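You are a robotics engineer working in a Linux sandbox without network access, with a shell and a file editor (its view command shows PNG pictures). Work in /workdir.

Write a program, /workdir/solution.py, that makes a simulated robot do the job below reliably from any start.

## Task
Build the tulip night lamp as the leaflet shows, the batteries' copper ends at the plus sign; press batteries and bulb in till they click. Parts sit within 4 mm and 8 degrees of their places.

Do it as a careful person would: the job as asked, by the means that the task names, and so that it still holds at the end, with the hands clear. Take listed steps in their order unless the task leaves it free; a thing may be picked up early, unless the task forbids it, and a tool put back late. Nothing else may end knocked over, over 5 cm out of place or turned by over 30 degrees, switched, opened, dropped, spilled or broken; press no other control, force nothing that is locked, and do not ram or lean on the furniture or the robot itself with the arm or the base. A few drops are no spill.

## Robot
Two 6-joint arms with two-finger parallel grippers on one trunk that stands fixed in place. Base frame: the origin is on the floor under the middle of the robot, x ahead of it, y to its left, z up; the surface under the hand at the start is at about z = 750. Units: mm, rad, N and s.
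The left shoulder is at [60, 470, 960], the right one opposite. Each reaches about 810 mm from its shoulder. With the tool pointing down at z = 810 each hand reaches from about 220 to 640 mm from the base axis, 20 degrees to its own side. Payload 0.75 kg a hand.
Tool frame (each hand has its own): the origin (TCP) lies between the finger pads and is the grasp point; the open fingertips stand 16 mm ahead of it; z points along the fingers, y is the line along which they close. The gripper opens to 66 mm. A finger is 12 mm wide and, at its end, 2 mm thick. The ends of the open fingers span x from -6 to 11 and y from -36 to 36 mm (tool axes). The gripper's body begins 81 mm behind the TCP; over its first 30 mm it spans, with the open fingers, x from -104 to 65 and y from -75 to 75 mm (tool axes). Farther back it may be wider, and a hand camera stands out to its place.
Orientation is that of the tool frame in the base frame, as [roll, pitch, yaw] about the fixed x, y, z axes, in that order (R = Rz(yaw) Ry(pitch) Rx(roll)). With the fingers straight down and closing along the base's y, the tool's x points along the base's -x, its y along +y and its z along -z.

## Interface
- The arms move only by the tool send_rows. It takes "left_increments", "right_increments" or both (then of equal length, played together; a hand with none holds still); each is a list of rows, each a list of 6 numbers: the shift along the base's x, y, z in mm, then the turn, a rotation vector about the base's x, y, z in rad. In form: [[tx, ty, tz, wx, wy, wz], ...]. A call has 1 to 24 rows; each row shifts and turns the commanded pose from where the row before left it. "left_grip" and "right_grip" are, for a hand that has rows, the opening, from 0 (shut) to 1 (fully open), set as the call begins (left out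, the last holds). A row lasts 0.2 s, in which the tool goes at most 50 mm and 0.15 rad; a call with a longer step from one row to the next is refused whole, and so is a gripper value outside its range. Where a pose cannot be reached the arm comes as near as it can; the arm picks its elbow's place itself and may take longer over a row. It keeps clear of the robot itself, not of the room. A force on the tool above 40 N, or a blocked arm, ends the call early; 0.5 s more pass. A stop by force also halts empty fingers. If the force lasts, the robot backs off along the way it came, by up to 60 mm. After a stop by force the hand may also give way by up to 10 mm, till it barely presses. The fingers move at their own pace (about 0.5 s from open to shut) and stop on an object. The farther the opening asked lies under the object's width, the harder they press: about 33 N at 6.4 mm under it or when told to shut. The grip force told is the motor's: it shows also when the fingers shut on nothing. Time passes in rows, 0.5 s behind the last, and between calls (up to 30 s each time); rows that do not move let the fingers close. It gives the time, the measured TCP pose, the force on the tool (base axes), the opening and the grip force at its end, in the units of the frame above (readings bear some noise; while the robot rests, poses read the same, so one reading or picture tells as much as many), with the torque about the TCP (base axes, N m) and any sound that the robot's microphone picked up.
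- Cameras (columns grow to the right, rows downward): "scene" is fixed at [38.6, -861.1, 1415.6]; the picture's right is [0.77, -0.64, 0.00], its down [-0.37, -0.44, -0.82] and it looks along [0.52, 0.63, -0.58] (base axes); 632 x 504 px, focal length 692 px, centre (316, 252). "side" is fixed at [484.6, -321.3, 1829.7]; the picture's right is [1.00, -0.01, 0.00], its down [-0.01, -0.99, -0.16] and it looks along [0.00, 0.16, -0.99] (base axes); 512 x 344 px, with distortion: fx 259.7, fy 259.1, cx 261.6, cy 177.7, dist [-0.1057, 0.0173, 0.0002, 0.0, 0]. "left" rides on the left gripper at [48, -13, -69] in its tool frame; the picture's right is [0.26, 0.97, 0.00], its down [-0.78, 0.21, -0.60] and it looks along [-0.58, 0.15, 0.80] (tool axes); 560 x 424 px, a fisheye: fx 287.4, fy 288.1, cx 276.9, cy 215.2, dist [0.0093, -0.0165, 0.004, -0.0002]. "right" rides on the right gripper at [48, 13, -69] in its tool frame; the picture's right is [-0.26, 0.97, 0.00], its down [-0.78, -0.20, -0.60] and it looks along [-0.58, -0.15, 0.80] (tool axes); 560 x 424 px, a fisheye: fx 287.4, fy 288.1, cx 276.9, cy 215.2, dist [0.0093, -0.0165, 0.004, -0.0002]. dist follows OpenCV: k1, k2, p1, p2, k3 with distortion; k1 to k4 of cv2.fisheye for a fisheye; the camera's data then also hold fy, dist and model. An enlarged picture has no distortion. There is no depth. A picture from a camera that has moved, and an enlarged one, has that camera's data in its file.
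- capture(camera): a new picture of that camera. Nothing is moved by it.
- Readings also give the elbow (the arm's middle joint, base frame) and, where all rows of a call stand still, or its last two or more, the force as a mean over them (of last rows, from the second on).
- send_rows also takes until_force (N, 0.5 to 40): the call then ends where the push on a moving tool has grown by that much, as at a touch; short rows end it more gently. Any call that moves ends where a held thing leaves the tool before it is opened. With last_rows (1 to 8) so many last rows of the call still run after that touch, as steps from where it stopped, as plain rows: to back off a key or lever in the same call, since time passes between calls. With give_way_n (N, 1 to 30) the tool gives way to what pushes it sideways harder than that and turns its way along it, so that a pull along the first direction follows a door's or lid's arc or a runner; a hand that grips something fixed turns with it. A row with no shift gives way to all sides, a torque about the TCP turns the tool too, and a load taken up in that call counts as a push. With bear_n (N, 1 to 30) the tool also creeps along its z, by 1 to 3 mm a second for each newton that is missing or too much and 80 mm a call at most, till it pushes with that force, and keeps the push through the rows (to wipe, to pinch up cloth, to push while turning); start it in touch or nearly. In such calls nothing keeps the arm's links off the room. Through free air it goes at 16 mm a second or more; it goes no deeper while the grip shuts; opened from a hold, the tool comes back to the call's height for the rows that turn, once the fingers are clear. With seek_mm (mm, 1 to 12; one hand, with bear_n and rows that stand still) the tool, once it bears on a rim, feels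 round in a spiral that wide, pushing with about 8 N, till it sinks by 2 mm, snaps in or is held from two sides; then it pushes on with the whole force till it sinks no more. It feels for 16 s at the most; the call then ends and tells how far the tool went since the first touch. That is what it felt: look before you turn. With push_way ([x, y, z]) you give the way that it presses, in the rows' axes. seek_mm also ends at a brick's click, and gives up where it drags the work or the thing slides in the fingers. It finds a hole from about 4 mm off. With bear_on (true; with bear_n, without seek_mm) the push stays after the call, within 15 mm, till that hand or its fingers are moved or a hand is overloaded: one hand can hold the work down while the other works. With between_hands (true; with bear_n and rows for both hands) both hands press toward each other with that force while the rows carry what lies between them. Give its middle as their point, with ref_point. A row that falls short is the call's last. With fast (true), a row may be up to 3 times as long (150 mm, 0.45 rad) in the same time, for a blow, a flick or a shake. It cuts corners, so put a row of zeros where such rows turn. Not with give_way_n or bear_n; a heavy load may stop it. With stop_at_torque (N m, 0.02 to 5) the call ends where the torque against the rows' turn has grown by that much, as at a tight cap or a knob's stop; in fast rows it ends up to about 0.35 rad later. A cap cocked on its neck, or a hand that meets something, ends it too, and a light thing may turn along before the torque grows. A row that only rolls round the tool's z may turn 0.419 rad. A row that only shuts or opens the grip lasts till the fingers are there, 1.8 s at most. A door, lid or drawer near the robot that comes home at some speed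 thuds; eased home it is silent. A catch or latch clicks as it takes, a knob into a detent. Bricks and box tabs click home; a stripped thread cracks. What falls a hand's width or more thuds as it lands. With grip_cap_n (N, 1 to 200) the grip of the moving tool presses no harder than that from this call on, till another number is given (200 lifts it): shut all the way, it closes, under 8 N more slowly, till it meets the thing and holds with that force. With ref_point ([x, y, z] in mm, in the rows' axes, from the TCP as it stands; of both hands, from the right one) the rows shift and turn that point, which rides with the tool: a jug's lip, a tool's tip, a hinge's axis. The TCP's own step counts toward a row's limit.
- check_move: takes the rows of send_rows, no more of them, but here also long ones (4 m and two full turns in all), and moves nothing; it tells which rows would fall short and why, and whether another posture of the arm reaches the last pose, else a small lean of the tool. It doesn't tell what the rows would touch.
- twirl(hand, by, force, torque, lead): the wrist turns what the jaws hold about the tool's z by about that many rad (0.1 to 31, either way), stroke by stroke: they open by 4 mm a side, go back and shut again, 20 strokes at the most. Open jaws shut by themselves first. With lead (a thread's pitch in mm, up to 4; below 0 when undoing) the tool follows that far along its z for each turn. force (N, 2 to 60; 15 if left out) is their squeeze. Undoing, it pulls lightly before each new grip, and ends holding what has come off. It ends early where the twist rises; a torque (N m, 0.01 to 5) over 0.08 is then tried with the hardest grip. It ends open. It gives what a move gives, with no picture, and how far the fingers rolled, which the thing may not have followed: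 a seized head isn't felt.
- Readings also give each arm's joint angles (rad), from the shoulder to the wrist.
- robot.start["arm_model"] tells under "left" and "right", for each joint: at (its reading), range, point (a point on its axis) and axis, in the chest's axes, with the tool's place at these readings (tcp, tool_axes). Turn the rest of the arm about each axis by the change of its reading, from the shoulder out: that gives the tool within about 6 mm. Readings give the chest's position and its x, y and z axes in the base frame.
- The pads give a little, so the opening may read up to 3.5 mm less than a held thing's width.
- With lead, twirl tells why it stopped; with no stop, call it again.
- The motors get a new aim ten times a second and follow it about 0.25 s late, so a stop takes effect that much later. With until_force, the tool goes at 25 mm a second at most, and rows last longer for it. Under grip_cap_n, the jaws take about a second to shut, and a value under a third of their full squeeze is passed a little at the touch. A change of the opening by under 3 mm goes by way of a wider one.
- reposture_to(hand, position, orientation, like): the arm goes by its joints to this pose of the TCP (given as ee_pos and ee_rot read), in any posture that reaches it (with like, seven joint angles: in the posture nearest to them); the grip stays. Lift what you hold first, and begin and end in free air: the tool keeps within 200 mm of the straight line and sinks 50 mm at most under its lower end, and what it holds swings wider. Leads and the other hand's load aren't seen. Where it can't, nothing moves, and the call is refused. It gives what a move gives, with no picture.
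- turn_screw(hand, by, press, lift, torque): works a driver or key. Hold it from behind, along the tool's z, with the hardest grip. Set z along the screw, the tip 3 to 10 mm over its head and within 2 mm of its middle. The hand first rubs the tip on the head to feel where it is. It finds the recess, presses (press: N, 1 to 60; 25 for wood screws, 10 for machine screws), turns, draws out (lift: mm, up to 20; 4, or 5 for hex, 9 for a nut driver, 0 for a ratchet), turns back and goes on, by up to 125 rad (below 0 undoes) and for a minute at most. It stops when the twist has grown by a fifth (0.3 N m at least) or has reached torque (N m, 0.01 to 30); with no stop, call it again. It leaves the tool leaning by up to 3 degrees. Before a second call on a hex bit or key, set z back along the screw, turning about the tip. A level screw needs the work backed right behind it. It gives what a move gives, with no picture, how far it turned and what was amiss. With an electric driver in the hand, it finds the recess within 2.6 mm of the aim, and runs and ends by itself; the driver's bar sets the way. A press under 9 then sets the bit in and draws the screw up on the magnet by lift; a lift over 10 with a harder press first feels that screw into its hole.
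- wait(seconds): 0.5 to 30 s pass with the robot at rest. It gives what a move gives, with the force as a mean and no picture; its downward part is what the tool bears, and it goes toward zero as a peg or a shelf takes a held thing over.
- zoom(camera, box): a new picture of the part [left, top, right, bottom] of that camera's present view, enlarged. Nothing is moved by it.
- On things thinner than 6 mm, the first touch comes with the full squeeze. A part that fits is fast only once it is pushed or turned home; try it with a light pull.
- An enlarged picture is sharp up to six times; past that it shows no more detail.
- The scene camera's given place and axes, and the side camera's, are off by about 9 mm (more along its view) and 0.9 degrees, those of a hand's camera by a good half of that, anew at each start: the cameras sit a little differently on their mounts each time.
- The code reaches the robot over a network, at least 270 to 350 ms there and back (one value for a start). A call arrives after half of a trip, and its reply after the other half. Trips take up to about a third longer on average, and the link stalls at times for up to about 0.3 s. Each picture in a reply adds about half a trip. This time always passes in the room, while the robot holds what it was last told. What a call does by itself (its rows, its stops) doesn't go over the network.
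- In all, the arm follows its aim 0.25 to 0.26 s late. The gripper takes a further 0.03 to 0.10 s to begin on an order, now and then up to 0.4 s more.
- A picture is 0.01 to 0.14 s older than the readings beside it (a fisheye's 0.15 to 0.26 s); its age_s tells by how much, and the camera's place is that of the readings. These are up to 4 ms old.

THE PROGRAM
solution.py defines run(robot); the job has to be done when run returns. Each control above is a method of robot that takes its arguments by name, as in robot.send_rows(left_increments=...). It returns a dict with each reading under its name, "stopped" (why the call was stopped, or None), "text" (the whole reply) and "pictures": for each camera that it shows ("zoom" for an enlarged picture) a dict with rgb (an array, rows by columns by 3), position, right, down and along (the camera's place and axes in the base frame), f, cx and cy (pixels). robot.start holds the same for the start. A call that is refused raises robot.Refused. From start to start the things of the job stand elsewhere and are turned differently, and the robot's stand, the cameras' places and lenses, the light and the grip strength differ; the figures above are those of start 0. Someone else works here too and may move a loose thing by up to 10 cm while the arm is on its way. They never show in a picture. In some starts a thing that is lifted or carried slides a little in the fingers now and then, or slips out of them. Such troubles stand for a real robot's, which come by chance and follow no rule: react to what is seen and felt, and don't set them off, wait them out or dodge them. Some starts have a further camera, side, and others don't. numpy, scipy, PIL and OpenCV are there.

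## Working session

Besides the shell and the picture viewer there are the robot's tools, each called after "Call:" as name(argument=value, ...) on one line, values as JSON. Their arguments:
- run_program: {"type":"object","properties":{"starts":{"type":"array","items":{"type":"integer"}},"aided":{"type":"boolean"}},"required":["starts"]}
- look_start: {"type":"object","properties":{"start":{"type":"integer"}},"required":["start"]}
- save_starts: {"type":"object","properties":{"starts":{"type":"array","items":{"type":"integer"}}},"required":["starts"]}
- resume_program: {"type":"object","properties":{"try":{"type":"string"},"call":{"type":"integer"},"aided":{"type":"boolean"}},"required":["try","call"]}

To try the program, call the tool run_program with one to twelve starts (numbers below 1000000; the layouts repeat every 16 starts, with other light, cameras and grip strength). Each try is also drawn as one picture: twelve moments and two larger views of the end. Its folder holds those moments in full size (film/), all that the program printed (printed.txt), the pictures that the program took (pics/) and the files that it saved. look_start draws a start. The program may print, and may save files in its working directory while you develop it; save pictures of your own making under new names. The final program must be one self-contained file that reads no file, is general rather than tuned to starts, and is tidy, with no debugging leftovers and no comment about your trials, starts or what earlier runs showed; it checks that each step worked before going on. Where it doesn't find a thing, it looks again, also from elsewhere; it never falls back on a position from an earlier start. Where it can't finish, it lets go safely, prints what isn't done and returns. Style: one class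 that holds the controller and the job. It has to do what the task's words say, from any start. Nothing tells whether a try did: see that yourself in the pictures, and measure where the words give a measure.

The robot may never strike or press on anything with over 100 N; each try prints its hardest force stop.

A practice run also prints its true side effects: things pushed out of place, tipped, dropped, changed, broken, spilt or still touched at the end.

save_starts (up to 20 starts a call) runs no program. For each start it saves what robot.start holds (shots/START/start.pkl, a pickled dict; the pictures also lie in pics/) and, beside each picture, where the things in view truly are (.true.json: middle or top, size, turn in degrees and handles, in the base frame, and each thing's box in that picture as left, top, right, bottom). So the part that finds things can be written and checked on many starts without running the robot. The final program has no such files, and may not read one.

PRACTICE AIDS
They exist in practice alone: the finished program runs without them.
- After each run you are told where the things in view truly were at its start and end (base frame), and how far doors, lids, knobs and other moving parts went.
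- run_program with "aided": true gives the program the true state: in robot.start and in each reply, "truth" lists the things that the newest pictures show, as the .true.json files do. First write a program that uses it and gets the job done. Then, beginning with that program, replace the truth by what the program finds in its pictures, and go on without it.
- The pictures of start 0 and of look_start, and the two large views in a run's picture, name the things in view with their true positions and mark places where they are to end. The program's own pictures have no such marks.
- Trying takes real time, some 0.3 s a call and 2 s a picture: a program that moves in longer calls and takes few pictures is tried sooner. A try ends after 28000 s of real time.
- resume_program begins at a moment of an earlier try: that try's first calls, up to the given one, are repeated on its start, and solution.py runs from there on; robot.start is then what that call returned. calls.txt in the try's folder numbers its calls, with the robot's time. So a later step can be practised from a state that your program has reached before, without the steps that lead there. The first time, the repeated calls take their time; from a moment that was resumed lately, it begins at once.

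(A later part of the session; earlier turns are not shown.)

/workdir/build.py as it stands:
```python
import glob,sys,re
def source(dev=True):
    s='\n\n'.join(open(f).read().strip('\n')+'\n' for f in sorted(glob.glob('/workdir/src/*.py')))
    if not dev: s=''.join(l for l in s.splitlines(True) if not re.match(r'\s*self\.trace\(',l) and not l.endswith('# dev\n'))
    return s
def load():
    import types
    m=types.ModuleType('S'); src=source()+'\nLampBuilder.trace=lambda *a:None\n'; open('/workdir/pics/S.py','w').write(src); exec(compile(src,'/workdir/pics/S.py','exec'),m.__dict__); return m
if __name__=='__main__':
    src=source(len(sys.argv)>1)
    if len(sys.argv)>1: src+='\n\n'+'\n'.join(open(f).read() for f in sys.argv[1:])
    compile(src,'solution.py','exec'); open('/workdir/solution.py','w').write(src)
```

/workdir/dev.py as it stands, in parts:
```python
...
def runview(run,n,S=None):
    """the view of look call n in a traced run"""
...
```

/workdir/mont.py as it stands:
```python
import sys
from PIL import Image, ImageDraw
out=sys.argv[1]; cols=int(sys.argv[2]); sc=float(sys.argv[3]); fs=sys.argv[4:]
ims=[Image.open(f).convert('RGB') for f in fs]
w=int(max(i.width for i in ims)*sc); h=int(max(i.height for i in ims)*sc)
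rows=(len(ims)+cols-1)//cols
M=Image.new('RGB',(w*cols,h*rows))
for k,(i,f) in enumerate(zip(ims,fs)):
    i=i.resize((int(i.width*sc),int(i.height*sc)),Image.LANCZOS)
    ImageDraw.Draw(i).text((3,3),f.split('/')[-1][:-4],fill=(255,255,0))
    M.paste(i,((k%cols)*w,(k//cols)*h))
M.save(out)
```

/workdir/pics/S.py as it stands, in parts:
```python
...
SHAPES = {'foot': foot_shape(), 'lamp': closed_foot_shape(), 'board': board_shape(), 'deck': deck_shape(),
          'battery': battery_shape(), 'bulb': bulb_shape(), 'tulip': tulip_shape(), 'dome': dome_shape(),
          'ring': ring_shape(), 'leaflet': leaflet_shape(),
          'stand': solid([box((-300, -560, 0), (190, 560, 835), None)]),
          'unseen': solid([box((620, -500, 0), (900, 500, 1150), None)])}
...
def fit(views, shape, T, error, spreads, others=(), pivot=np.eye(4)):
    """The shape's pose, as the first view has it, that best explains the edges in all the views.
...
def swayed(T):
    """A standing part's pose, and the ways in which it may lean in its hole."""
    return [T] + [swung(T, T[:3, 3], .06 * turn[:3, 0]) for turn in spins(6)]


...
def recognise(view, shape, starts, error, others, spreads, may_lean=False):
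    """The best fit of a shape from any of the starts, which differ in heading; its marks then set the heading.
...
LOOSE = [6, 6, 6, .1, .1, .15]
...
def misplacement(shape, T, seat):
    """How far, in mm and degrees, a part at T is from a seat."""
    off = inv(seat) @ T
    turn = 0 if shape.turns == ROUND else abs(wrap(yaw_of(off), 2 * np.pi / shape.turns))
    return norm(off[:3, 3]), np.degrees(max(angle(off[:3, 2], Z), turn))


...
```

```bash
cd /workdir && cat > t_tul.py <<'E'
from dev import *
for n in (423,425):
    v=runview('038_start218',n); th=v.rec['things']
    tul=[T for k,T in th if k=='tulip']
    truth=[t for t in v.rec['truth'] if 'tulip' in t['name'] and 'board' not in t['name']]
    for i,T in enumerate(tul):
        others=[(SHAPES[k],P) for k,P in th if P is not T and k not in('stand','unseen')]
        t=time.time()
        fs=[fit([v],SHAPES['tulip'],P,4,LOOSE,others) for P in swayed(T)]
        b=max(fs,key=lambda r:r.share)
        r=recognise(v,SHAPES['tulip'],[T],12,others,LOOSE,True)
        print(n,i,T[:3,3],[round(f.share,2) for f in fs],misplacement(SHAPES['tulip'],b.T,T),'rec %.2f'%r.share,misplacement(SHAPES['tulip'],r.T,T),'%.1fs'%(time.time()-t))
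E
timeout 200 python3 t_tul.py
```

```text
423 0 [ 606.05 -229.91  786.87] [0.76, 0.75, 0.76, 0.77, 0.51, 0.63, 0.75] (1.8222120474511099, 0.9024352054586642) rec 0.78 (1.625109793928488, 0.35948557136994375) 1.5s
423 1 [ 581.06 -210.08  785.13] [0.91, 0.92, 0.8, 0.91, 0.92, 0.92, 0.92] (1.6389045983665758, 1.0667713386303719) rec 0.92 (1.3878817539458463, 0.4494380534160404) 0.8s
423 2 [ 575.11 -243.2   787.27] [0.45, 0.29, 0.38, 0.38, 0.92, 0.92, 0.52] (0.744894747014152, 5.452145092375116) rec 0.92 (0.7237424357134126, 5.44368604180827) 1.6s
425 0 [ 605.84 -229.9   786.71] [0.66, 0.69, 0.74, 0.74, 0.59, 0.69, 0.69] (1.3434960477242663, 1.1630630346581456) rec 0.74 (3.8184789153850773, 1.2063832816544329) 1.3s
425 1 [ 580.91 -209.99  784.98] [0.9, 0.91, 0.88, 0.89, 0.88, 0.9, 0.9] (1.7679589055389435, 1.3063222171848652) rec 0.90 (1.3197310933734794, 0.5580241630277375) 0.8s
425 2 [ 574.86 -243.09  787.13] [0.61, 0.28, 0.4, 0.75, 0.89, 0.9, 0.41] (1.1042439149636876, 5.292332037514578) rec 0.90 (1.5523244074204219, 5.083953723947339) 1.7s
```

```bash
cd /workdir && python3 build.py && cp solution.py sol_e42.py && cp -r src src_e42 && grep -n "trace\|open(\|pickle" solution.py; wc -l solution.py; python3 -c "import solution"
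```

```text
1366:            error = np.clip(np.sqrt(np.trace(best.spread[:3, :3])), 25 if fresh else 8, 45)
1956 solution.py
```

Call:
run_program(starts=[240,241,242,243,244,245,246,247,248,249,250,251])

```text
start 240: the program ran to its end; ended at 919 s after 477 calls; force stops 0; side effects: none; picture: runs/039_start240/film.png
truly, at the start (base frame, mm): wooden lamp foot middle [574.0, -199.0, 771.0], turned -176.0 degrees; green moss deck middle [432.0, -387.0, 770.0], turned -43.0 degrees; pink chenille tulip middle [469.0, 109.0, 810.0], turned -85.0 degrees; pink chenille tulip middle [476.0, 35.0, 810.0], turned -85.0 degrees; pink chenille tulip middle [483.0, -40.0, 810.0], turned -85.0 degrees; clear dome middle [485.0, -574.0, 842.0], turned -80.0 degrees; pink bow ring middle [578.0, -63.0, 757.0], turned 49.0 degrees; teal battery middle [376.0, 168.0, 757.0], turned 165.0 degrees; teal battery middle [416.0, -210.0, 757.0], turned 27.0 degrees; plug-in bulb middle [341.0, -239.0, 757.0], turned 136.0 degrees; tulip board middle [434.0, 30.0, 764.0], turned -85.0 degrees; dome board middle [476.0, -487.0, 754.0], turned -91.0 degrees
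truly, at the end (base frame, mm): wooden lamp foot middle [521.0, -173.0, 771.0], turned -175.0 degrees; green moss deck middle [522.0, -173.0, 792.0], turned -56.0 degrees; pink chenille tulip middle [542.0, -160.0, 839.0], turned -136.0 degrees; pink chenille tulip middle [521.0, -196.0, 839.0], turned -120.0 degrees; pink chenille tulip middle [504.0, -159.0, 839.0], turned -162.0 degrees; clear dome middle [522.0, -173.0, 869.0], turned -32.0 degrees; pink bow ring middle [521.0, -169.0, 935.0], turned -170.0 degrees; teal battery middle [520.0, -152.0, 769.0], turned -176.0 degrees; teal battery middle [523.0, -194.0, 769.0], turned -176.0 degrees; plug-in bulb middle [522.0, -173.0, 814.0], turned 68.0 degrees; dome board middle [476.0, -487.0, 754.0], turned -91.0 degrees; spare glue stick middle [575.0, 420.0, 753.0], turned -86.0 degrees
truly, parts that move: glue gun trigger turns from 0 (shut) to 22 (open) degrees: -0 at the start, -0 to -0 on the way, -0 at the end

start 241: the program ran to its end; ended at 1242 s after 635 calls; force stops 0; side effects: none; picture: runs/039_start241/film.png
truly, at the start (base frame, mm): wooden lamp foot middle [492.0, -62.0, 771.0], turned 180.0 degrees; green moss deck middle [331.0, -147.0, 770.0], turned -23.0 degrees; pink chenille tulip middle [378.0, 215.0, 810.0], turned -90.0 degrees; pink chenille tulip middle [378.0, 140.0, 810.0], turned -90.0 degrees; pink chenille tulip middle [378.0, 65.0, 810.0], turned -90.0 degrees; clear dome middle [395.0, -330.0, 842.0], turned 0.0 degrees; pink bow ring middle [330.0, -39.0, 757.0], turned -3.0 degrees; teal battery middle [255.0, 229.0, 765.0], turned -150.0 degrees; teal battery middle [228.0, 53.0, 757.0], turned 73.0 degrees; plug-in bulb middle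 [392.0, 315.0, 757.0], turned -56.0 degrees; tulip board middle [335.0, 140.0, 764.0], turned -90.0 degrees; dome board middle [315.0, -268.0, 754.0], turned -89.0 degrees; green floral tape roll middle [510.0, 395.0, 756.0], turned -90.0 degrees; pliers middle [548.0, 498.0, 758.0], turned -80.0 degrees; night lamp leaflet middle [710.0, 15.0, 926.0], turned -90.0 degrees; pink pipe cleaner flower middle [608.0, 230.0, 769.0], turned -84.0 degrees
truly, at the end (base frame, mm): wooden lamp foot middle [491.0, -62.0, 771.0], turned 180.0 degrees; green moss deck middle [490.0, -61.0, 792.0], turned -63.0 degrees; pink chenille tulip middle [512.0, -55.0, 839.0], turned -122.0 degrees; pink chenille tulip middle [471.0, -47.0, 839.0], turned -142.0 degrees; pink chenille tulip middle [488.0, -77.0, 839.0], turned -63.0 degrees; clear dome middle [491.0, -62.0, 869.0], turned -7.0 degrees; pink bow ring middle [491.0, -57.0, 935.0], turned 180.0 degrees; teal battery middle [491.0, -41.0, 769.0], turned 180.0 degrees; teal battery middle [491.0, -83.0, 769.0], turned 180.0 degrees; plug-in bulb middle [490.0, -61.0, 814.0], turned 61.0 degrees; dome board middle [315.0, -268.0, 754.0], turned -89.0 degrees; spare glue stick middle [475.0, 520.0, 753.0], turned -86.0 degrees; green floral tape roll middle [510.0, 395.0, 756.0], turned -90.0 degrees; pliers middle [548.0, 498.0, 758.0], turned -80.0 degrees

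start 242: the program ran to its end; ended at 982 s after 487 calls; force stops 0; side effects: none; picture: runs/039_start242/film.png
truly, at the start (base frame, mm): wooden lamp foot middle [489.0, -175.0, 771.0], turned -88.0 degrees; green moss deck middle [461.0, -371.0, 770.0], turned -113.0 degrees; pink chenille tulip middle [462.0, 117.0, 810.0], turned -87.0 degrees; pink chenille tulip middle [466.0, 42.0, 810.0], turned -87.0 degrees; pink chenille tulip middle [469.0, -33.0, 810.0], turned -87.0 degrees; clear dome middle [451.0, -523.0, 842.0], turned 63.0 degrees; pink bow ring middle [356.0, -162.0, 757.0], turned 1.0 degrees; teal battery middle [411.0, 173.0, 762.0], turned -102.0 degrees; teal battery middle [412.0, 242.0, 757.0], turned -13.0 degrees; plug-in bulb middle [589.0, -319.0, 757.0], turned 134.0 degrees; tulip board middle [423.0, 40.0, 764.0], turned -87.0 degrees; dome board middle [451.0, -432.0, 754.0], turned -97.0 degrees; green floral tape roll middle [610.0, 295.0, 756.0], turned -90.0 degrees; night lamp leaflet middle [727.0, -106.0, 926.0], turned -97.0 degrees
truly, at the end (base frame, mm): wooden lamp foot middle [488.0, -174.0, 771.0], turned -88.0 degrees; green moss deck middle [487.0, -173.0, 792.0], turned -87.0 degrees; pink chenille tulip middle [504.0, -169.0, 839.0], turned -155.0 degrees; pink chenille tulip middle [472.0, -156.0, 839.0], turned -153.0 degrees; pink chenille tulip middle [475.0, -193.0, 839.0], turned -70.0 degrees; clear dome middle [488.0, -174.0, 869.0], turned 116.0 degrees; pink bow ring middle [484.0, -174.0, 935.0], turned -90.0 degrees; teal battery middle [509.0, -173.0, 769.0], turned -88.0 degrees; teal battery middle [467.0, -175.0, 769.0], turned -88.0 degrees; plug-in bulb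 middle [487.0, -173.0, 814.0], turned 111.0 degrees; dome board middle [451.0, -432.0, 754.0], turned -97.0 degrees; spare glue stick middle [575.0, 420.0, 753.0], turned -86.0 degrees

start 243: the program ran to its end; ended at 869 s after 445 calls; force stops 0; side effects: none; picture: runs/039_start243/film.png
truly, at the start (base frame, mm): wooden lamp foot middle [314.0, -198.0, 771.0], turned 130.0 degrees; green moss deck middle [379.0, -483.0, 770.0], turned -87.0 degrees; pink chenille tulip middle [365.0, 118.0, 810.0], turned -94.0 degrees; pink chenille tulip middle [360.0, 43.0, 810.0], turned -94.0 degrees; pink chenille tulip middle [355.0, -32.0, 810.0], turned -94.0 degrees; clear dome middle [539.0, -327.0, 834.0], turned -15.0 degrees; pink bow ring middle [504.0, -23.0, 757.0], turned 175.0 degrees; teal battery middle [444.0, -209.0, 757.0], turned 63.0 degrees; teal battery middle [390.0, 197.0, 757.0], turned 118.0 degrees; plug-in bulb middle [297.0, 10.0, 765.0], turned -7.0 degrees; tulip board middle [317.0, 46.0, 764.0], turned -94.0 degrees; green floral tape roll middle [510.0, 295.0, 756.0], turned -90.0 degrees; spare glue stick middle [475.0, 420.0, 753.0], turned -86.0 degrees; pliers middle [548.0, 398.0, 758.0], turned -80.0 degrees; night lamp leaflet middle [710.0, -85.0, 926.0], turned -90.0 degrees; pink pipe cleaner flower middle [608.0, 130.0, 769.0], turned -84.0 degrees
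truly, at the end (base frame, mm): wooden lamp foot middle [314.0, -197.0, 771.0], turned 130.0 degrees; green moss deck middle [314.0, -196.0, 792.0], turned 11.0 degrees; pink chenille tulip middle [307.0, -179.0, 839.0], turned -142.0 degrees; pink chenille tulip middle [329.0, -202.0, 839.0], turned -41.0 degrees; pink chenille tulip middle [296.0, -212.0, 839.0], turned -97.0 degrees; clear dome middle [314.0, -197.0, 869.0], turned 14.0 degrees; pink bow ring middle [317.0, -194.0, 935.0], turned 130.0 degrees; teal battery middle [298.0, -211.0, 769.0], turned 130.0 degrees; teal battery middle [330.0, -184.0, 769.0], turned 130.0 degrees; plug-in bulb middle [314.0, -196.0, 814.0], turned -134.0 degrees; dome board middle [374.0, -490.0, 754.0], turned -99.0 degrees; spare glue stick middle [475.0, 420.0, 753.0], turned -86.0 degrees; pliers middle [548.0, 398.0, 758.0], turned -80.0 degrees; green floral tape roll middle [510.0, 295.0, 756.0], turned -90.0 degrees

start 244: the program ran to its end; ended at 1042 s after 521 calls; force stops 0; side effects: none; picture: runs/039_start244/film.png
truly, at the start (base frame, mm): wooden lamp foot middle [292.0, -141.0, 771.0], turned -162.0 degrees; green moss deck middle [282.0, -330.0, 770.0], turned 128.0 degrees; pink chenille tulip middle [356.0, 172.0, 810.0], turned -87.0 degrees; pink chenille tulip middle [360.0, 97.0, 810.0], turned -87.0 degrees; pink chenille tulip middle [364.0, 22.0, 810.0], turned -87.0 degrees; clear dome middle [300.0, -516.0, 842.0], turned -6.0 degrees; pink bow ring middle [480.0, -158.0, 757.0], turned -94.0 degrees; teal battery middle [271.0, 212.0, 765.0], turned 58.0 degrees; teal battery middle [418.0, 81.0, 762.0], turned -11.0 degrees; plug-in bulb middle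 [286.0, 154.0, 765.0], turned 4.0 degrees; tulip board middle [318.0, 95.0, 764.0], turned -87.0 degrees; green floral tape roll middle [510.0, 345.0, 756.0], turned -90.0 degrees; dome board middle [317.0, -404.0, 754.0], turned -92.0 degrees; night lamp leaflet middle [741.0, -47.0, 926.0], turned -89.0 degrees; pink pipe cleaner flower middle [608.0, 180.0, 769.0], turned -84.0 degrees
truly, at the end (base frame, mm): wooden lamp foot middle [293.0, -141.0, 771.0], turned -162.0 degrees; green moss deck middle [294.0, -141.0, 792.0], turned -163.0 degrees; pink chenille tulip middle [308.0, -122.0, 839.0], turned -149.0 degrees; pink chenille tulip middle [270.0, -136.0, 839.0], turned -124.0 degrees; pink chenille tulip middle [298.0, -157.0, 839.0], turned -51.0 degrees; clear dome middle [294.0, -140.0, 869.0], turned 57.0 degrees; pink bow ring middle [293.0, -136.0, 935.0], turned -165.0 degrees; teal battery middle [286.0, -121.0, 769.0], turned -163.0 degrees; teal battery middle [299.0, -161.0, 769.0], turned -162.0 degrees; plug-in bulb middle [294.0, -141.0, 814.0], turned 6.0 degrees; dome board middle [317.0, -404.0, 754.0], turned -92.0 degrees; spare glue stick middle [475.0, 470.0, 753.0], turned -86.0 degrees; green floral tape roll middle [510.0, 345.0, 756.0], turned -90.0 degrees; pliers middle [548.0, 448.0, 758.0], turned -80.0 degrees

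start 245: the program ran to its end; ended at 915 s after 475 calls; force stops 0; side effects: none; picture: runs/039_start245/film.png
truly, at the start (base frame, mm): wooden lamp foot middle [482.0, -217.0, 771.0], turned 79.0 degrees; green moss deck middle [416.0, -392.0, 770.0], turned 18.0 degrees; pink chenille tulip middle [343.0, 150.0, 810.0], turned -83.0 degrees; pink chenille tulip middle [353.0, 76.0, 810.0], turned -83.0 degrees; pink chenille tulip middle [363.0, 1.0, 810.0], turned -83.0 degrees; clear dome middle [460.0, -567.0, 841.0], turned -18.0 degrees; pink bow ring middle [286.0, -292.0, 757.0], turned -31.0 degrees; teal battery middle [251.0, -169.0, 757.0], turned -81.0 degrees; teal battery middle [412.0, 69.0, 762.0], turned 10.0 degrees; plug-in bulb middle [276.0, 160.0, 765.0], turned 87.0 degrees; tulip board middle [311.0, 70.0, 764.0], turned -83.0 degrees; green floral tape roll middle [510.0, 295.0, 756.0], turned -90.0 degrees; night lamp leaflet middle [721.0, -101.0, 926.0], turned -89.0 degrees; dome board middle [357.0, -475.0, 754.0], turned -88.0 degrees
truly, at the end (base frame, mm): wooden lamp foot middle [482.0, -217.0, 771.0], turned 79.0 degrees; green moss deck middle [482.0, -216.0, 792.0], turned 79.0 degrees; pink chenille tulip middle [492.0, -203.0, 839.0], turned -86.0 degrees; pink chenille tulip middle [486.0, -233.0, 839.0], turned -73.0 degrees; pink chenille tulip middle [459.0, -214.0, 839.0], turned -142.0 degrees; clear dome middle [482.0, -218.0, 869.0], turned 25.0 degrees; pink bow ring middle [486.0, -218.0, 935.0], turned 84.0 degrees; teal battery middle [461.0, -213.0, 769.0], turned 80.0 degrees; teal battery middle [502.0, -221.0, 769.0], turned 80.0 degrees; plug-in bulb middle [482.0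, -216.0, 814.0], turned 47.0 degrees; dome board middle [357.0, -475.0, 754.0], turned -88.0 degrees; spare glue stick middle [475.0, 420.0, 753.0], turned -86.0 degrees; pliers middle [548.0, 398.0, 758.0], turned -80.0 degrees; green floral tape roll middle [510.0, 295.0, 756.0], turned -90.0 degrees
truly, parts that move: glue gun trigger turns from 0 (shut) to 22 (open) degrees: -0 at the start, -0 to -0 on the way, -0 at the end

start 246: the program ran to its end; ended at 1207 s after 614 calls; force stops 0; side effects: none; picture: runs/039_start246/film.png
truly, at the start (base frame, mm): wooden lamp foot middle [566.0, -191.0, 771.0], turned -90.0 degrees; green moss deck middle [591.0, -358.0, 767.0], turned -29.0 degrees; pink chenille tulip middle [440.0, 96.0, 810.0], turned -86.0 degrees; pink chenille tulip middle [446.0, 22.0, 810.0], turned -86.0 degrees; pink chenille tulip middle [451.0, -53.0, 810.0], turned -86.0 degrees; clear dome middle [397.0, -516.0, 842.0], turned -95.0 degrees; pink bow ring middle [417.0, -152.0, 757.0], turned 142.0 degrees; teal battery middle [582.0, -17.0, 757.0], turned -71.0 degrees; teal battery middle [423.0, 227.0, 757.0], turned -47.0 degrees; plug-in bulb middle [399.0, 13.0, 765.0], turned -12.0 degrees; tulip board middle [403.0, 19.0, 764.0], turned -86.0 degrees; dome board middle [465.0, -449.0, 754.0], turned -89.0 degrees; night lamp leaflet middle [784.0, -108.0, 926.0], turned -87.0 degrees; green floral tape roll middle [610.0, 295.0, 756.0], turned -90.0 degrees
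truly, at the end (base frame, mm): wooden lamp foot middle [564.0, -191.0, 771.0], turned -90.0 degrees; green moss deck middle [563.0, -190.0, 792.0], turned 31.0 degrees; pink chenille tulip middle [585.0, -194.0, 839.0], turned -138.0 degrees; pink chenille tulip middle [557.0, -173.0, 839.0], turned -125.0 degrees; pink chenille tulip middle [558.0, -208.0, 839.0], turned -74.0 degrees; clear dome middle [564.0, -191.0, 869.0], turned -61.0 degrees; pink bow ring middle [559.0, -191.0, 935.0], turned -91.0 degrees; teal battery middle [585.0, -191.0, 769.0], turned -91.0 degrees; teal battery middle [543.0, -191.0, 770.0], turned -90.0 degrees; plug-in bulb middle [563.0, -190.0, 814.0], turned 35.0 degrees; dome board middle [465.0, -449.0, 754.0], turned -89.0 degrees; spare glue stick middle [575.0, 420.0, 753.0], turned -86.0 degrees
truly, parts that move: glue gun switch turns from -12 (shut) to 12 (open) degrees: 12 at the start, 12 to 12 on the way, 12 at the end

start 247: the program ran to its end; ended at 813 s after 401 calls; force stops 0; side effects: none; picture: runs/039_start247/film.png
truly, at the start (base frame, mm): wooden lamp foot middle [495.0, -137.0, 771.0], turned -180.0 degrees; green moss deck middle [327.0, -336.0, 770.0], turned -157.0 degrees; pink chenille tulip middle [340.0, 116.0, 810.0], turned -91.0 degrees; pink chenille tulip middle [339.0, 41.0, 810.0], turned -91.0 degrees; pink chenille tulip middle [338.0, -34.0, 810.0], turned -91.0 degrees; clear dome middle [545.0, -305.0, 834.0], turned 91.0 degrees; pink bow ring middle [344.0, -136.0, 757.0], turned 0.0 degrees; teal battery middle [281.0, -6.0, 765.0], turned -91.0 degrees; teal battery middle [384.0, 307.0, 757.0], turned -145.0 degrees; plug-in bulb middle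 [355.0, -227.0, 761.0], turned 13.0 degrees; tulip board middle [297.0, 41.0, 764.0], turned -91.0 degrees; dome board middle [334.0, -389.0, 754.0], turned -96.0 degrees; green floral tape roll middle [510.0, 345.0, 756.0], turned -90.0 degrees; night lamp leaflet middle [722.0, -42.0, 926.0], turned -89.0 degrees
truly, at the end (base frame, mm): wooden lamp foot middle [495.0, -137.0, 771.0], turned -180.0 degrees; green moss deck middle [496.0, -136.0, 792.0], turned -60.0 degrees; pink chenille tulip middle [513.0, -131.0, 839.0], turned -136.0 degrees; pink chenille tulip middle [474.0, -124.0, 839.0], turned -126.0 degrees; pink chenille tulip middle [494.0, -154.0, 839.0], turned -80.0 degrees; clear dome middle [548.0, -277.0, 834.0], turned 96.0 degrees; pink bow ring middle [344.0, -136.0, 757.0], turned 0.0 degrees; teal battery middle [495.0, -158.0, 769.0], turned -180.0 degrees; teal battery middle [495.0, -116.0, 770.0], turned 179.0 degrees; plug-in bulb middle [496.0, -136.0, 814.0], turned 74.0 degrees; dome board middle [334.0, -389.0, 754.0], turned -96.0 degrees; spare glue stick middle [475.0, 470.0, 753.0], turned -86.0 degrees; green floral tape roll middle [510.0, 345.0, 756.0], turned -90.0 degrees; pliers middle [548.0, 448.0, 758.0], turned -80.0 degrees
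Stopped: the dome cannot be reached safely. Not in the lamp: dome, ring.

start 248: the program ran to its end; ended at 972 s after 492 calls; force stops 0; side effects: none; picture: runs/039_start248/film.png
truly, at the start (base frame, mm): wooden lamp foot middle [512.0, -204.0, 771.0], turned 125.0 degrees; green moss deck middle [416.0, -406.0, 770.0], turned 44.0 degrees; pink chenille tulip middle [478.0, 115.0, 810.0], turned -90.0 degrees; pink chenille tulip middle [478.0, 40.0, 810.0], turned -90.0 degrees; pink chenille tulip middle [478.0, -35.0, 810.0], turned -90.0 degrees; clear dome middle [528.0, -593.0, 842.0], turned -162.0 degrees; pink bow ring middle [357.0, 114.0, 765.0], turned 124.0 degrees; teal battery middle [455.0, 173.0, 757.0], turned 180.0 degrees; teal battery middle [372.0, -189.0, 757.0], turned 108.0 degrees; plug-in bulb middle [543.0, -28.0, 757.0], turned 106.0 degrees; tulip board middle [435.0, 40.0, 764.0], turned -90.0 degrees; dome board middle [448.0, -488.0, 754.0], turned -92.0 degrees; night lamp leaflet middle [750.0, -97.0, 926.0], turned -88.0 degrees
truly, at the end (base frame, mm): wooden lamp foot middle [512.0, -204.0, 771.0], turned 125.0 degrees; green moss deck middle [513.0, -203.0, 792.0], turned 5.0 degrees; pink chenille tulip middle [534.0, -209.0, 839.0], turned -148.0 degrees; pink chenille tulip middle [510.0, -179.0, 839.0], turned -144.0 degrees; pink chenille tulip middle [492.0, -213.0, 839.0], turned -110.0 degrees; clear dome middle [512.0, -205.0, 869.0], turned -115.0 degrees; pink bow ring middle [515.0, -202.0, 935.0], turned 127.0 degrees; teal battery middle [529.0, -192.0, 770.0], turned 125.0 degrees; teal battery middle [495.0, -216.0, 770.0], turned 125.0 degrees; plug-in bulb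 middle [513.0, -203.0, 814.0], turned -149.0 degrees; dome board middle [448.0, -488.0, 754.0], turned -92.0 degrees; spare glue stick middle [575.0, 420.0, 753.0], turned -86.0 degrees
truly, parts that move: glue gun trigger turns from 0 (shut) to 22 (open) degrees: -0 at the start, -0 to -0 on the way, -0 at the end; glue gun switch turns from -12 (shut) to 12 (open) degrees: 12 at the start, 12 to 12 on the way, 12 at the end

start 249: the program ran to its end; ended at 891 s after 451 calls; force stops 0; side effects: none; picture: runs/039_start249/film.png
truly, at the start (base frame, mm): wooden lamp foot middle [295.0, -169.0, 771.0], turned -87.0 degrees; green moss deck middle [452.0, -253.0, 769.0], turned 168.0 degrees; pink chenille tulip middle [370.0, 171.0, 810.0], turned -91.0 degrees; pink chenille tulip middle [369.0, 96.0, 810.0], turned -91.0 degrees; pink chenille tulip middle [368.0, 21.0, 810.0], turned -91.0 degrees; clear dome middle [383.0, -495.0, 842.0], turned -122.0 degrees; pink bow ring middle [421.0, -57.0, 757.0], turned 166.0 degrees; teal battery middle [266.0, 207.0, 765.0], turned 31.0 degrees; teal battery middle [254.0, -50.0, 757.0], turned 38.0 degrees; plug-in bulb middle [467.0, 1.0, 757.0], turned 75.0 degrees; tulip board middle [326.0, 96.0, 764.0], turned -91.0 degrees; dome board middle [354.0, -409.0, 754.0], turned -89.0 degrees; night lamp leaflet middle [698.0, -47.0, 926.0], turned -92.0 degrees
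truly, at the end (base frame, mm): wooden lamp foot middle [295.0, -168.0, 771.0], turned -87.0 degrees; green moss deck middle [295.0, -167.0, 792.0], turned 153.0 degrees; pink chenille tulip middle [317.0, -170.0, 839.0], turned -177.0 degrees; pink chenille tulip middle [289.0, -149.0, 839.0], turned -129.0 degrees; pink chenille tulip middle [289.0, -185.0, 839.0], turned -91.0 degrees; clear dome middle [296.0, -170.0, 869.0], turned -64.0 degrees; pink bow ring middle [291.0, -170.0, 935.0], turned -83.0 degrees; teal battery middle [274.0, -169.0, 770.0], turned -86.0 degrees; plug-in bulb middle [295.0, -167.0, 814.0], turned -159.0 degrees; dome board middle [354.0, -409.0, 754.0], turned -89.0 degrees; spare glue stick middle [475.0, 470.0, 753.0], turned -86.0 degrees; green floral tape roll middle [510.0, 345.0, 756.0], turned -90.0 degrees; pliers middle [548.0, 448.0, 758.0], turned -80.0 degrees

start 250: the program ran to its end; ended at 1002 s after 511 calls; force stops 0; side effects: none; picture: runs/039_start250/film.png
truly, at the start (base frame, mm): wooden lamp foot middle [585.0, -230.0, 771.0], turned -99.0 degrees; green moss deck middle [411.0, -416.0, 770.0], turned 80.0 degrees; pink chenille tulip middle [478.0, 65.0, 810.0], turned -90.0 degrees; pink chenille tulip middle [478.0, -10.0, 810.0], turned -90.0 degrees; pink chenille tulip middle [478.0, -85.0, 810.0], turned -90.0 degrees; clear dome middle [582.0, -571.0, 840.0], turned 101.0 degrees; pink bow ring middle [374.0, 137.0, 757.0], turned 67.0 degrees; teal battery middle [557.0, 22.0, 757.0], turned -94.0 degrees; teal battery middle [389.0, -199.0, 757.0], turned 72.0 degrees; plug-in bulb middle [433.0, -252.0, 757.0], turned 0.0 degrees; tulip board middle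 [435.0, -10.0, 764.0], turned -90.0 degrees; dome board middle [472.0, -499.0, 754.0], turned -87.0 degrees; green floral tape roll middle [610.0, 245.0, 756.0], turned -90.0 degrees
truly, at the end (base frame, mm): wooden lamp foot middle [585.0, -230.0, 771.0], turned -99.0 degrees; green moss deck middle [585.0, -229.0, 792.0], turned 142.0 degrees; pink chenille tulip middle [602.0, -229.0, 839.0], turned -109.0 degrees; pink chenille tulip middle [575.0, -206.0, 839.0], turned -162.0 degrees; pink chenille tulip middle [576.0, -243.0, 839.0], turned -86.0 degrees; clear dome middle [585.0, -230.0, 869.0], turned 134.0 degrees; pink bow ring middle [580.0, -229.0, 935.0], turned -100.0 degrees; teal battery middle [564.0, -227.0, 769.0], turned -100.0 degrees; teal battery middle [606.0, -233.0, 770.0], turned -99.0 degrees; plug-in bulb middle [585.0, -229.0, 814.0], turned -18.0 degrees; dome board middle [472.0, -499.0, 754.0], turned -87.0 degrees; spare glue stick middle [575.0, 370.0, 753.0], turned -86.0 degrees

start 251: the program ran to its end; ended at 788 s after 399 calls; force stops 0; side effects: none; picture: runs/039_start251/film.png
truly, at the start (base frame, mm): wooden lamp foot middle [332.0, -251.0, 771.0], turned -3.0 degrees; green moss deck middle [321.0, -408.0, 770.0], turned 105.0 degrees; pink chenille tulip middle [377.0, 48.0, 810.0], turned -88.0 degrees; pink chenille tulip middle [379.0, -27.0, 810.0], turned -88.0 degrees; pink chenille tulip middle [382.0, -102.0, 810.0], turned -88.0 degrees; clear dome middle [425.0, -650.0, 842.0], turned -88.0 degrees; pink bow ring middle [452.0, -308.0, 757.0], turned -95.0 degrees; teal battery middle [513.0, -89.0, 757.0], turned 59.0 degrees; teal battery middle [464.0,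 -219.0, 757.0], turned -159.0 degrees; plug-in bulb middle [480.0, -156.0, 757.0], turned 36.0 degrees; tulip board middle [337.0, -28.0, 764.0], turned -88.0 degrees; dome board middle [374.0, -544.0, 754.0], turned -98.0 degrees; night lamp leaflet middle [686.0, -160.0, 926.0], turned -87.0 degrees; tan rubber band middle [601.0, -651.0, 751.0]; white stamen bunch middle [649.0, -627.0, 757.0], turned -90.0 degrees; green floral tape roll middle [510.0, 245.0, 756.0], turned -90.0 degrees
truly, at the end (base frame, mm): wooden lamp foot middle [331.0, -251.0, 771.0], turned -3.0 degrees; green moss deck middle [332.0, -250.0, 792.0], turned 117.0 degrees; pink chenille tulip middle [331.0, -226.0, 839.0], turned -119.0 degrees; pink chenille tulip middle [348.0, -265.0, 839.0], turned -70.0 degrees; pink chenille tulip middle [310.0, -258.0, 839.0], turned -116.0 degrees; clear dome middle [330.0, -251.0, 869.0], turned -24.0 degrees; pink bow ring middle [330.0, -255.0, 935.0], turned -5.0 degrees; teal battery middle [330.0, -272.0, 769.0], turned -4.0 degrees; teal battery middle [332.0, -230.0, 769.0], turned -4.0 degrees; plug-in bulb middle [332.0, -250.0, 814.0], turned 32.0 degrees; dome board middle [374.0, -544.0, 754.0], turned -98.0 degrees; spare glue stick middle [475.0, 370.0, 753.0], turned -86.0 degrees; pliers middle [548.0, 348.0, 758.0], turned -80.0 degrees; green floral tape roll middle [510.0, 245.0, 756.0], turned -90.0 degrees
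truly, parts that move: glue gun trigger turns from 0 (shut) to 22 (open) degrees: -0 at the start, -0 to -0 on the way, -0 at the end
```

View /workdir/runs/039_start247/film.png

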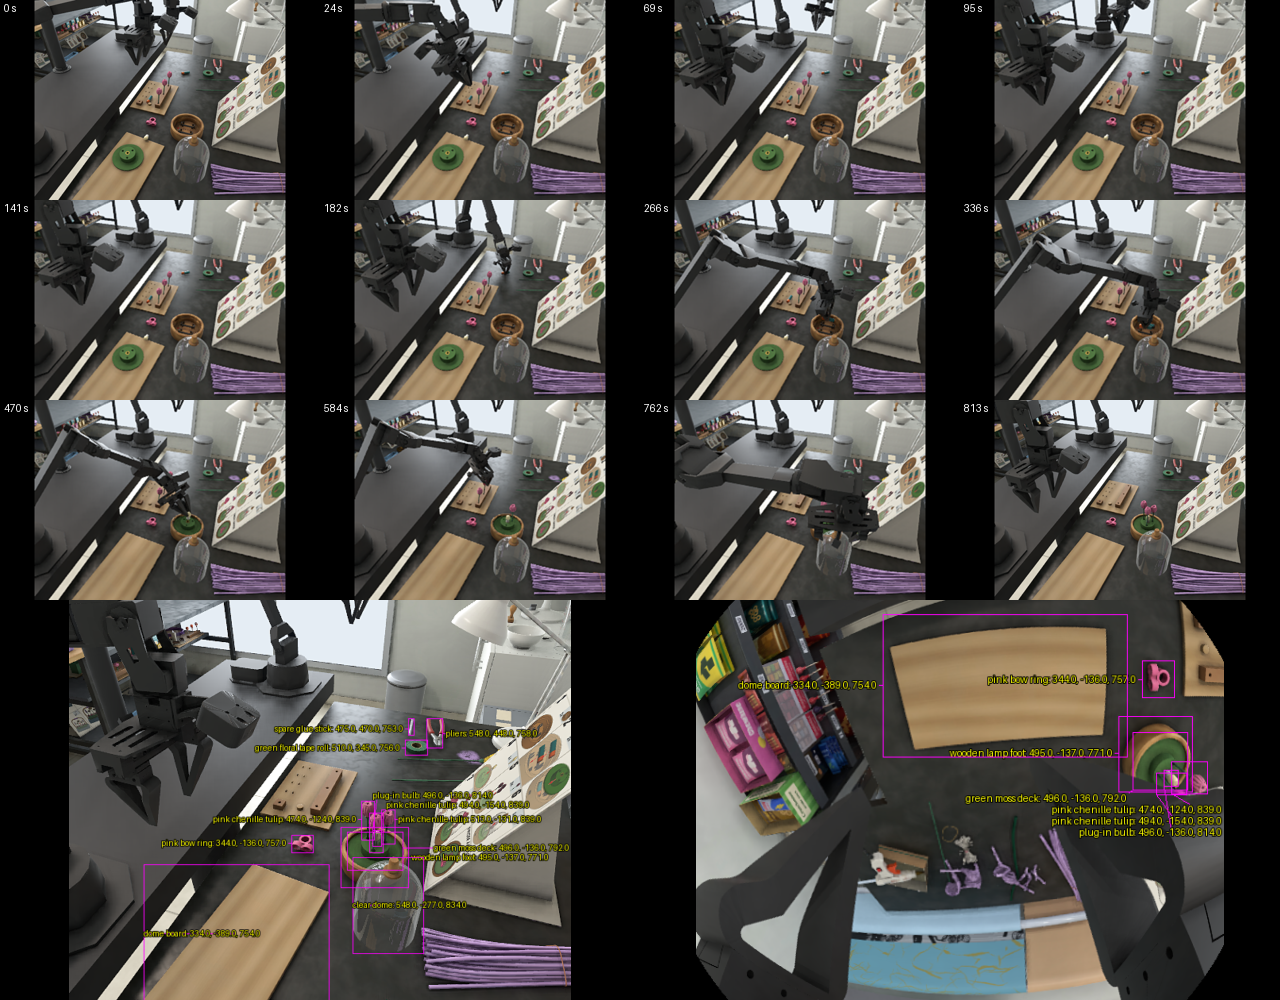

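```bash
cd /workdir; tail -70 runs/039_start247/calls.txt | cut -c1-200; ls runs/039_start247/pics/*.png | tail -30; grep -c click runs/039_start249/calls.txt; grep click runs/039_start249/calls.txt | cut -c1-200
```

```text
332 664.8 s send_rows
333 666.2 s send_rows
334 667.6 s send_rows
335 669.0 s send_rows
336 672.3 s send_rows
337 674.7 s send_rows
338 675.0 s zoom
339 675.6 s zoom
340 681.1 s send_rows
341 681.4 s zoom
342 684.9 s send_rows
343 686.1 s send_rows
344 687.7 s send_rows
345 689.3 s send_rows
346 690.9 s send_rows
347 692.5 s send_rows
348 694.6 s send_rows
349 695.0 s zoom
350 699.0 s send_rows
351 700.4 s send_rows
352 700.7 s zoom
353 703.2 s send_rows
354 704.4 s send_rows
355 705.6 s send_rows
356 706.8 s send_rows
357 708.1 s send_rows
358 709.3 s send_rows
359 710.5 s send_rows
360 711.7 s send_rows
361 712.9 s send_rows
362 714.1 s send_rows
363 715.3 s send_rows
364 716.8 s send_rows
365 717.1 s zoom
366 720.9 s send_rows
367 723.1 s send_rows
368 723.5 s zoom
369 727.7 s send_rows
370 728.0 s zoom
371 731.7 s send_rows
372 732.0 s zoom
373 734.4 s send_rows
374 735.6 s send_rows
375 737.0 s send_rows
376 738.4 s send_rows
377 739.9 s send_rows
378 742.1 s send_rows
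379 744.4 s send_rows
380 744.7 s zoom
381 747.6 s send_rows
382 749.0 s send_rows
383 752.1 s send_rows
384 752.5 s zoom
385 758.0 s send_rows
386 758.3 s zoom
387 759.9 s capture
388 760.4 s zoom
389 761.7 s zoom
390 762.9 s zoom
391 764.2 s zoom
392 768.7 s zoom
393 773.2 s zoom
394 777.9 s zoom
395 782.1 s zoom
396 786.2 s zoom
397 790.9 s zoom
398 795.8 s zoom
399 803.9 s send_rows
400 804.2 s zoom
401 813.1 s send_rows
runs/039_start247/pics/364_zoom.png
runs/039_start247/pics/367_zoom.png
runs/039_start247/pics/369_zoom.png
runs/039_start247/pics/372_zoom.png
runs/039_start247/pics/375_zoom.png
runs/039_start247/pics/384_zoom.png
runs/039_start247/pics/385_zoom.png
runs/039_start247/pics/387_zoom.png
runs/039_start247/pics/396_zoom.png
runs/039_start247/pics/399_zoom.png
runs/039_start247/pics/412_zoom.png
runs/039_start247/pics/416_zoom.png
runs/039_start247/pics/418_zoom.png
runs/039_start247/pics/420_zoom.png
runs/039_start247/pics/428_zoom.png
runs/039_start247/pics/432_zoom.png
runs/039_start247/pics/434_zoom.png
runs/039_start247/pics/435_right.png
runs/039_start247/pics/436_zoom.png
runs/039_start247/pics/437_zoom.png
runs/039_start247/pics/439_zoom.png
runs/039_start247/pics/440_zoom.png
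runs/039_start247/pics/441_zoom.png
runs/039_start247/pics/442_zoom.png
runs/039_start247/pics/443_zoom.png
runs/039_start247/pics/444_zoom.png
runs/039_start247/pics/445_zoom.png
runs/039_start247/pics/446_zoom.png
runs/039_start247/pics/447_zoom.png
runs/039_start247/pics/450_zoom.png
0
```

```bash
cd /workdir && python3 mont.py pics/m.png 5 0.5 $(ls runs/039_start247/pics/*.png | tail -20); head -30 runs/039_start247/calls.txt | tail -3; ls runs/039_start247
```

```text
28 62.4 s send_rows
29 62.8 s zoom
30 68.9 s send_rows
calls.txt
film
film.png
pics
printed.txt
solution.py
```

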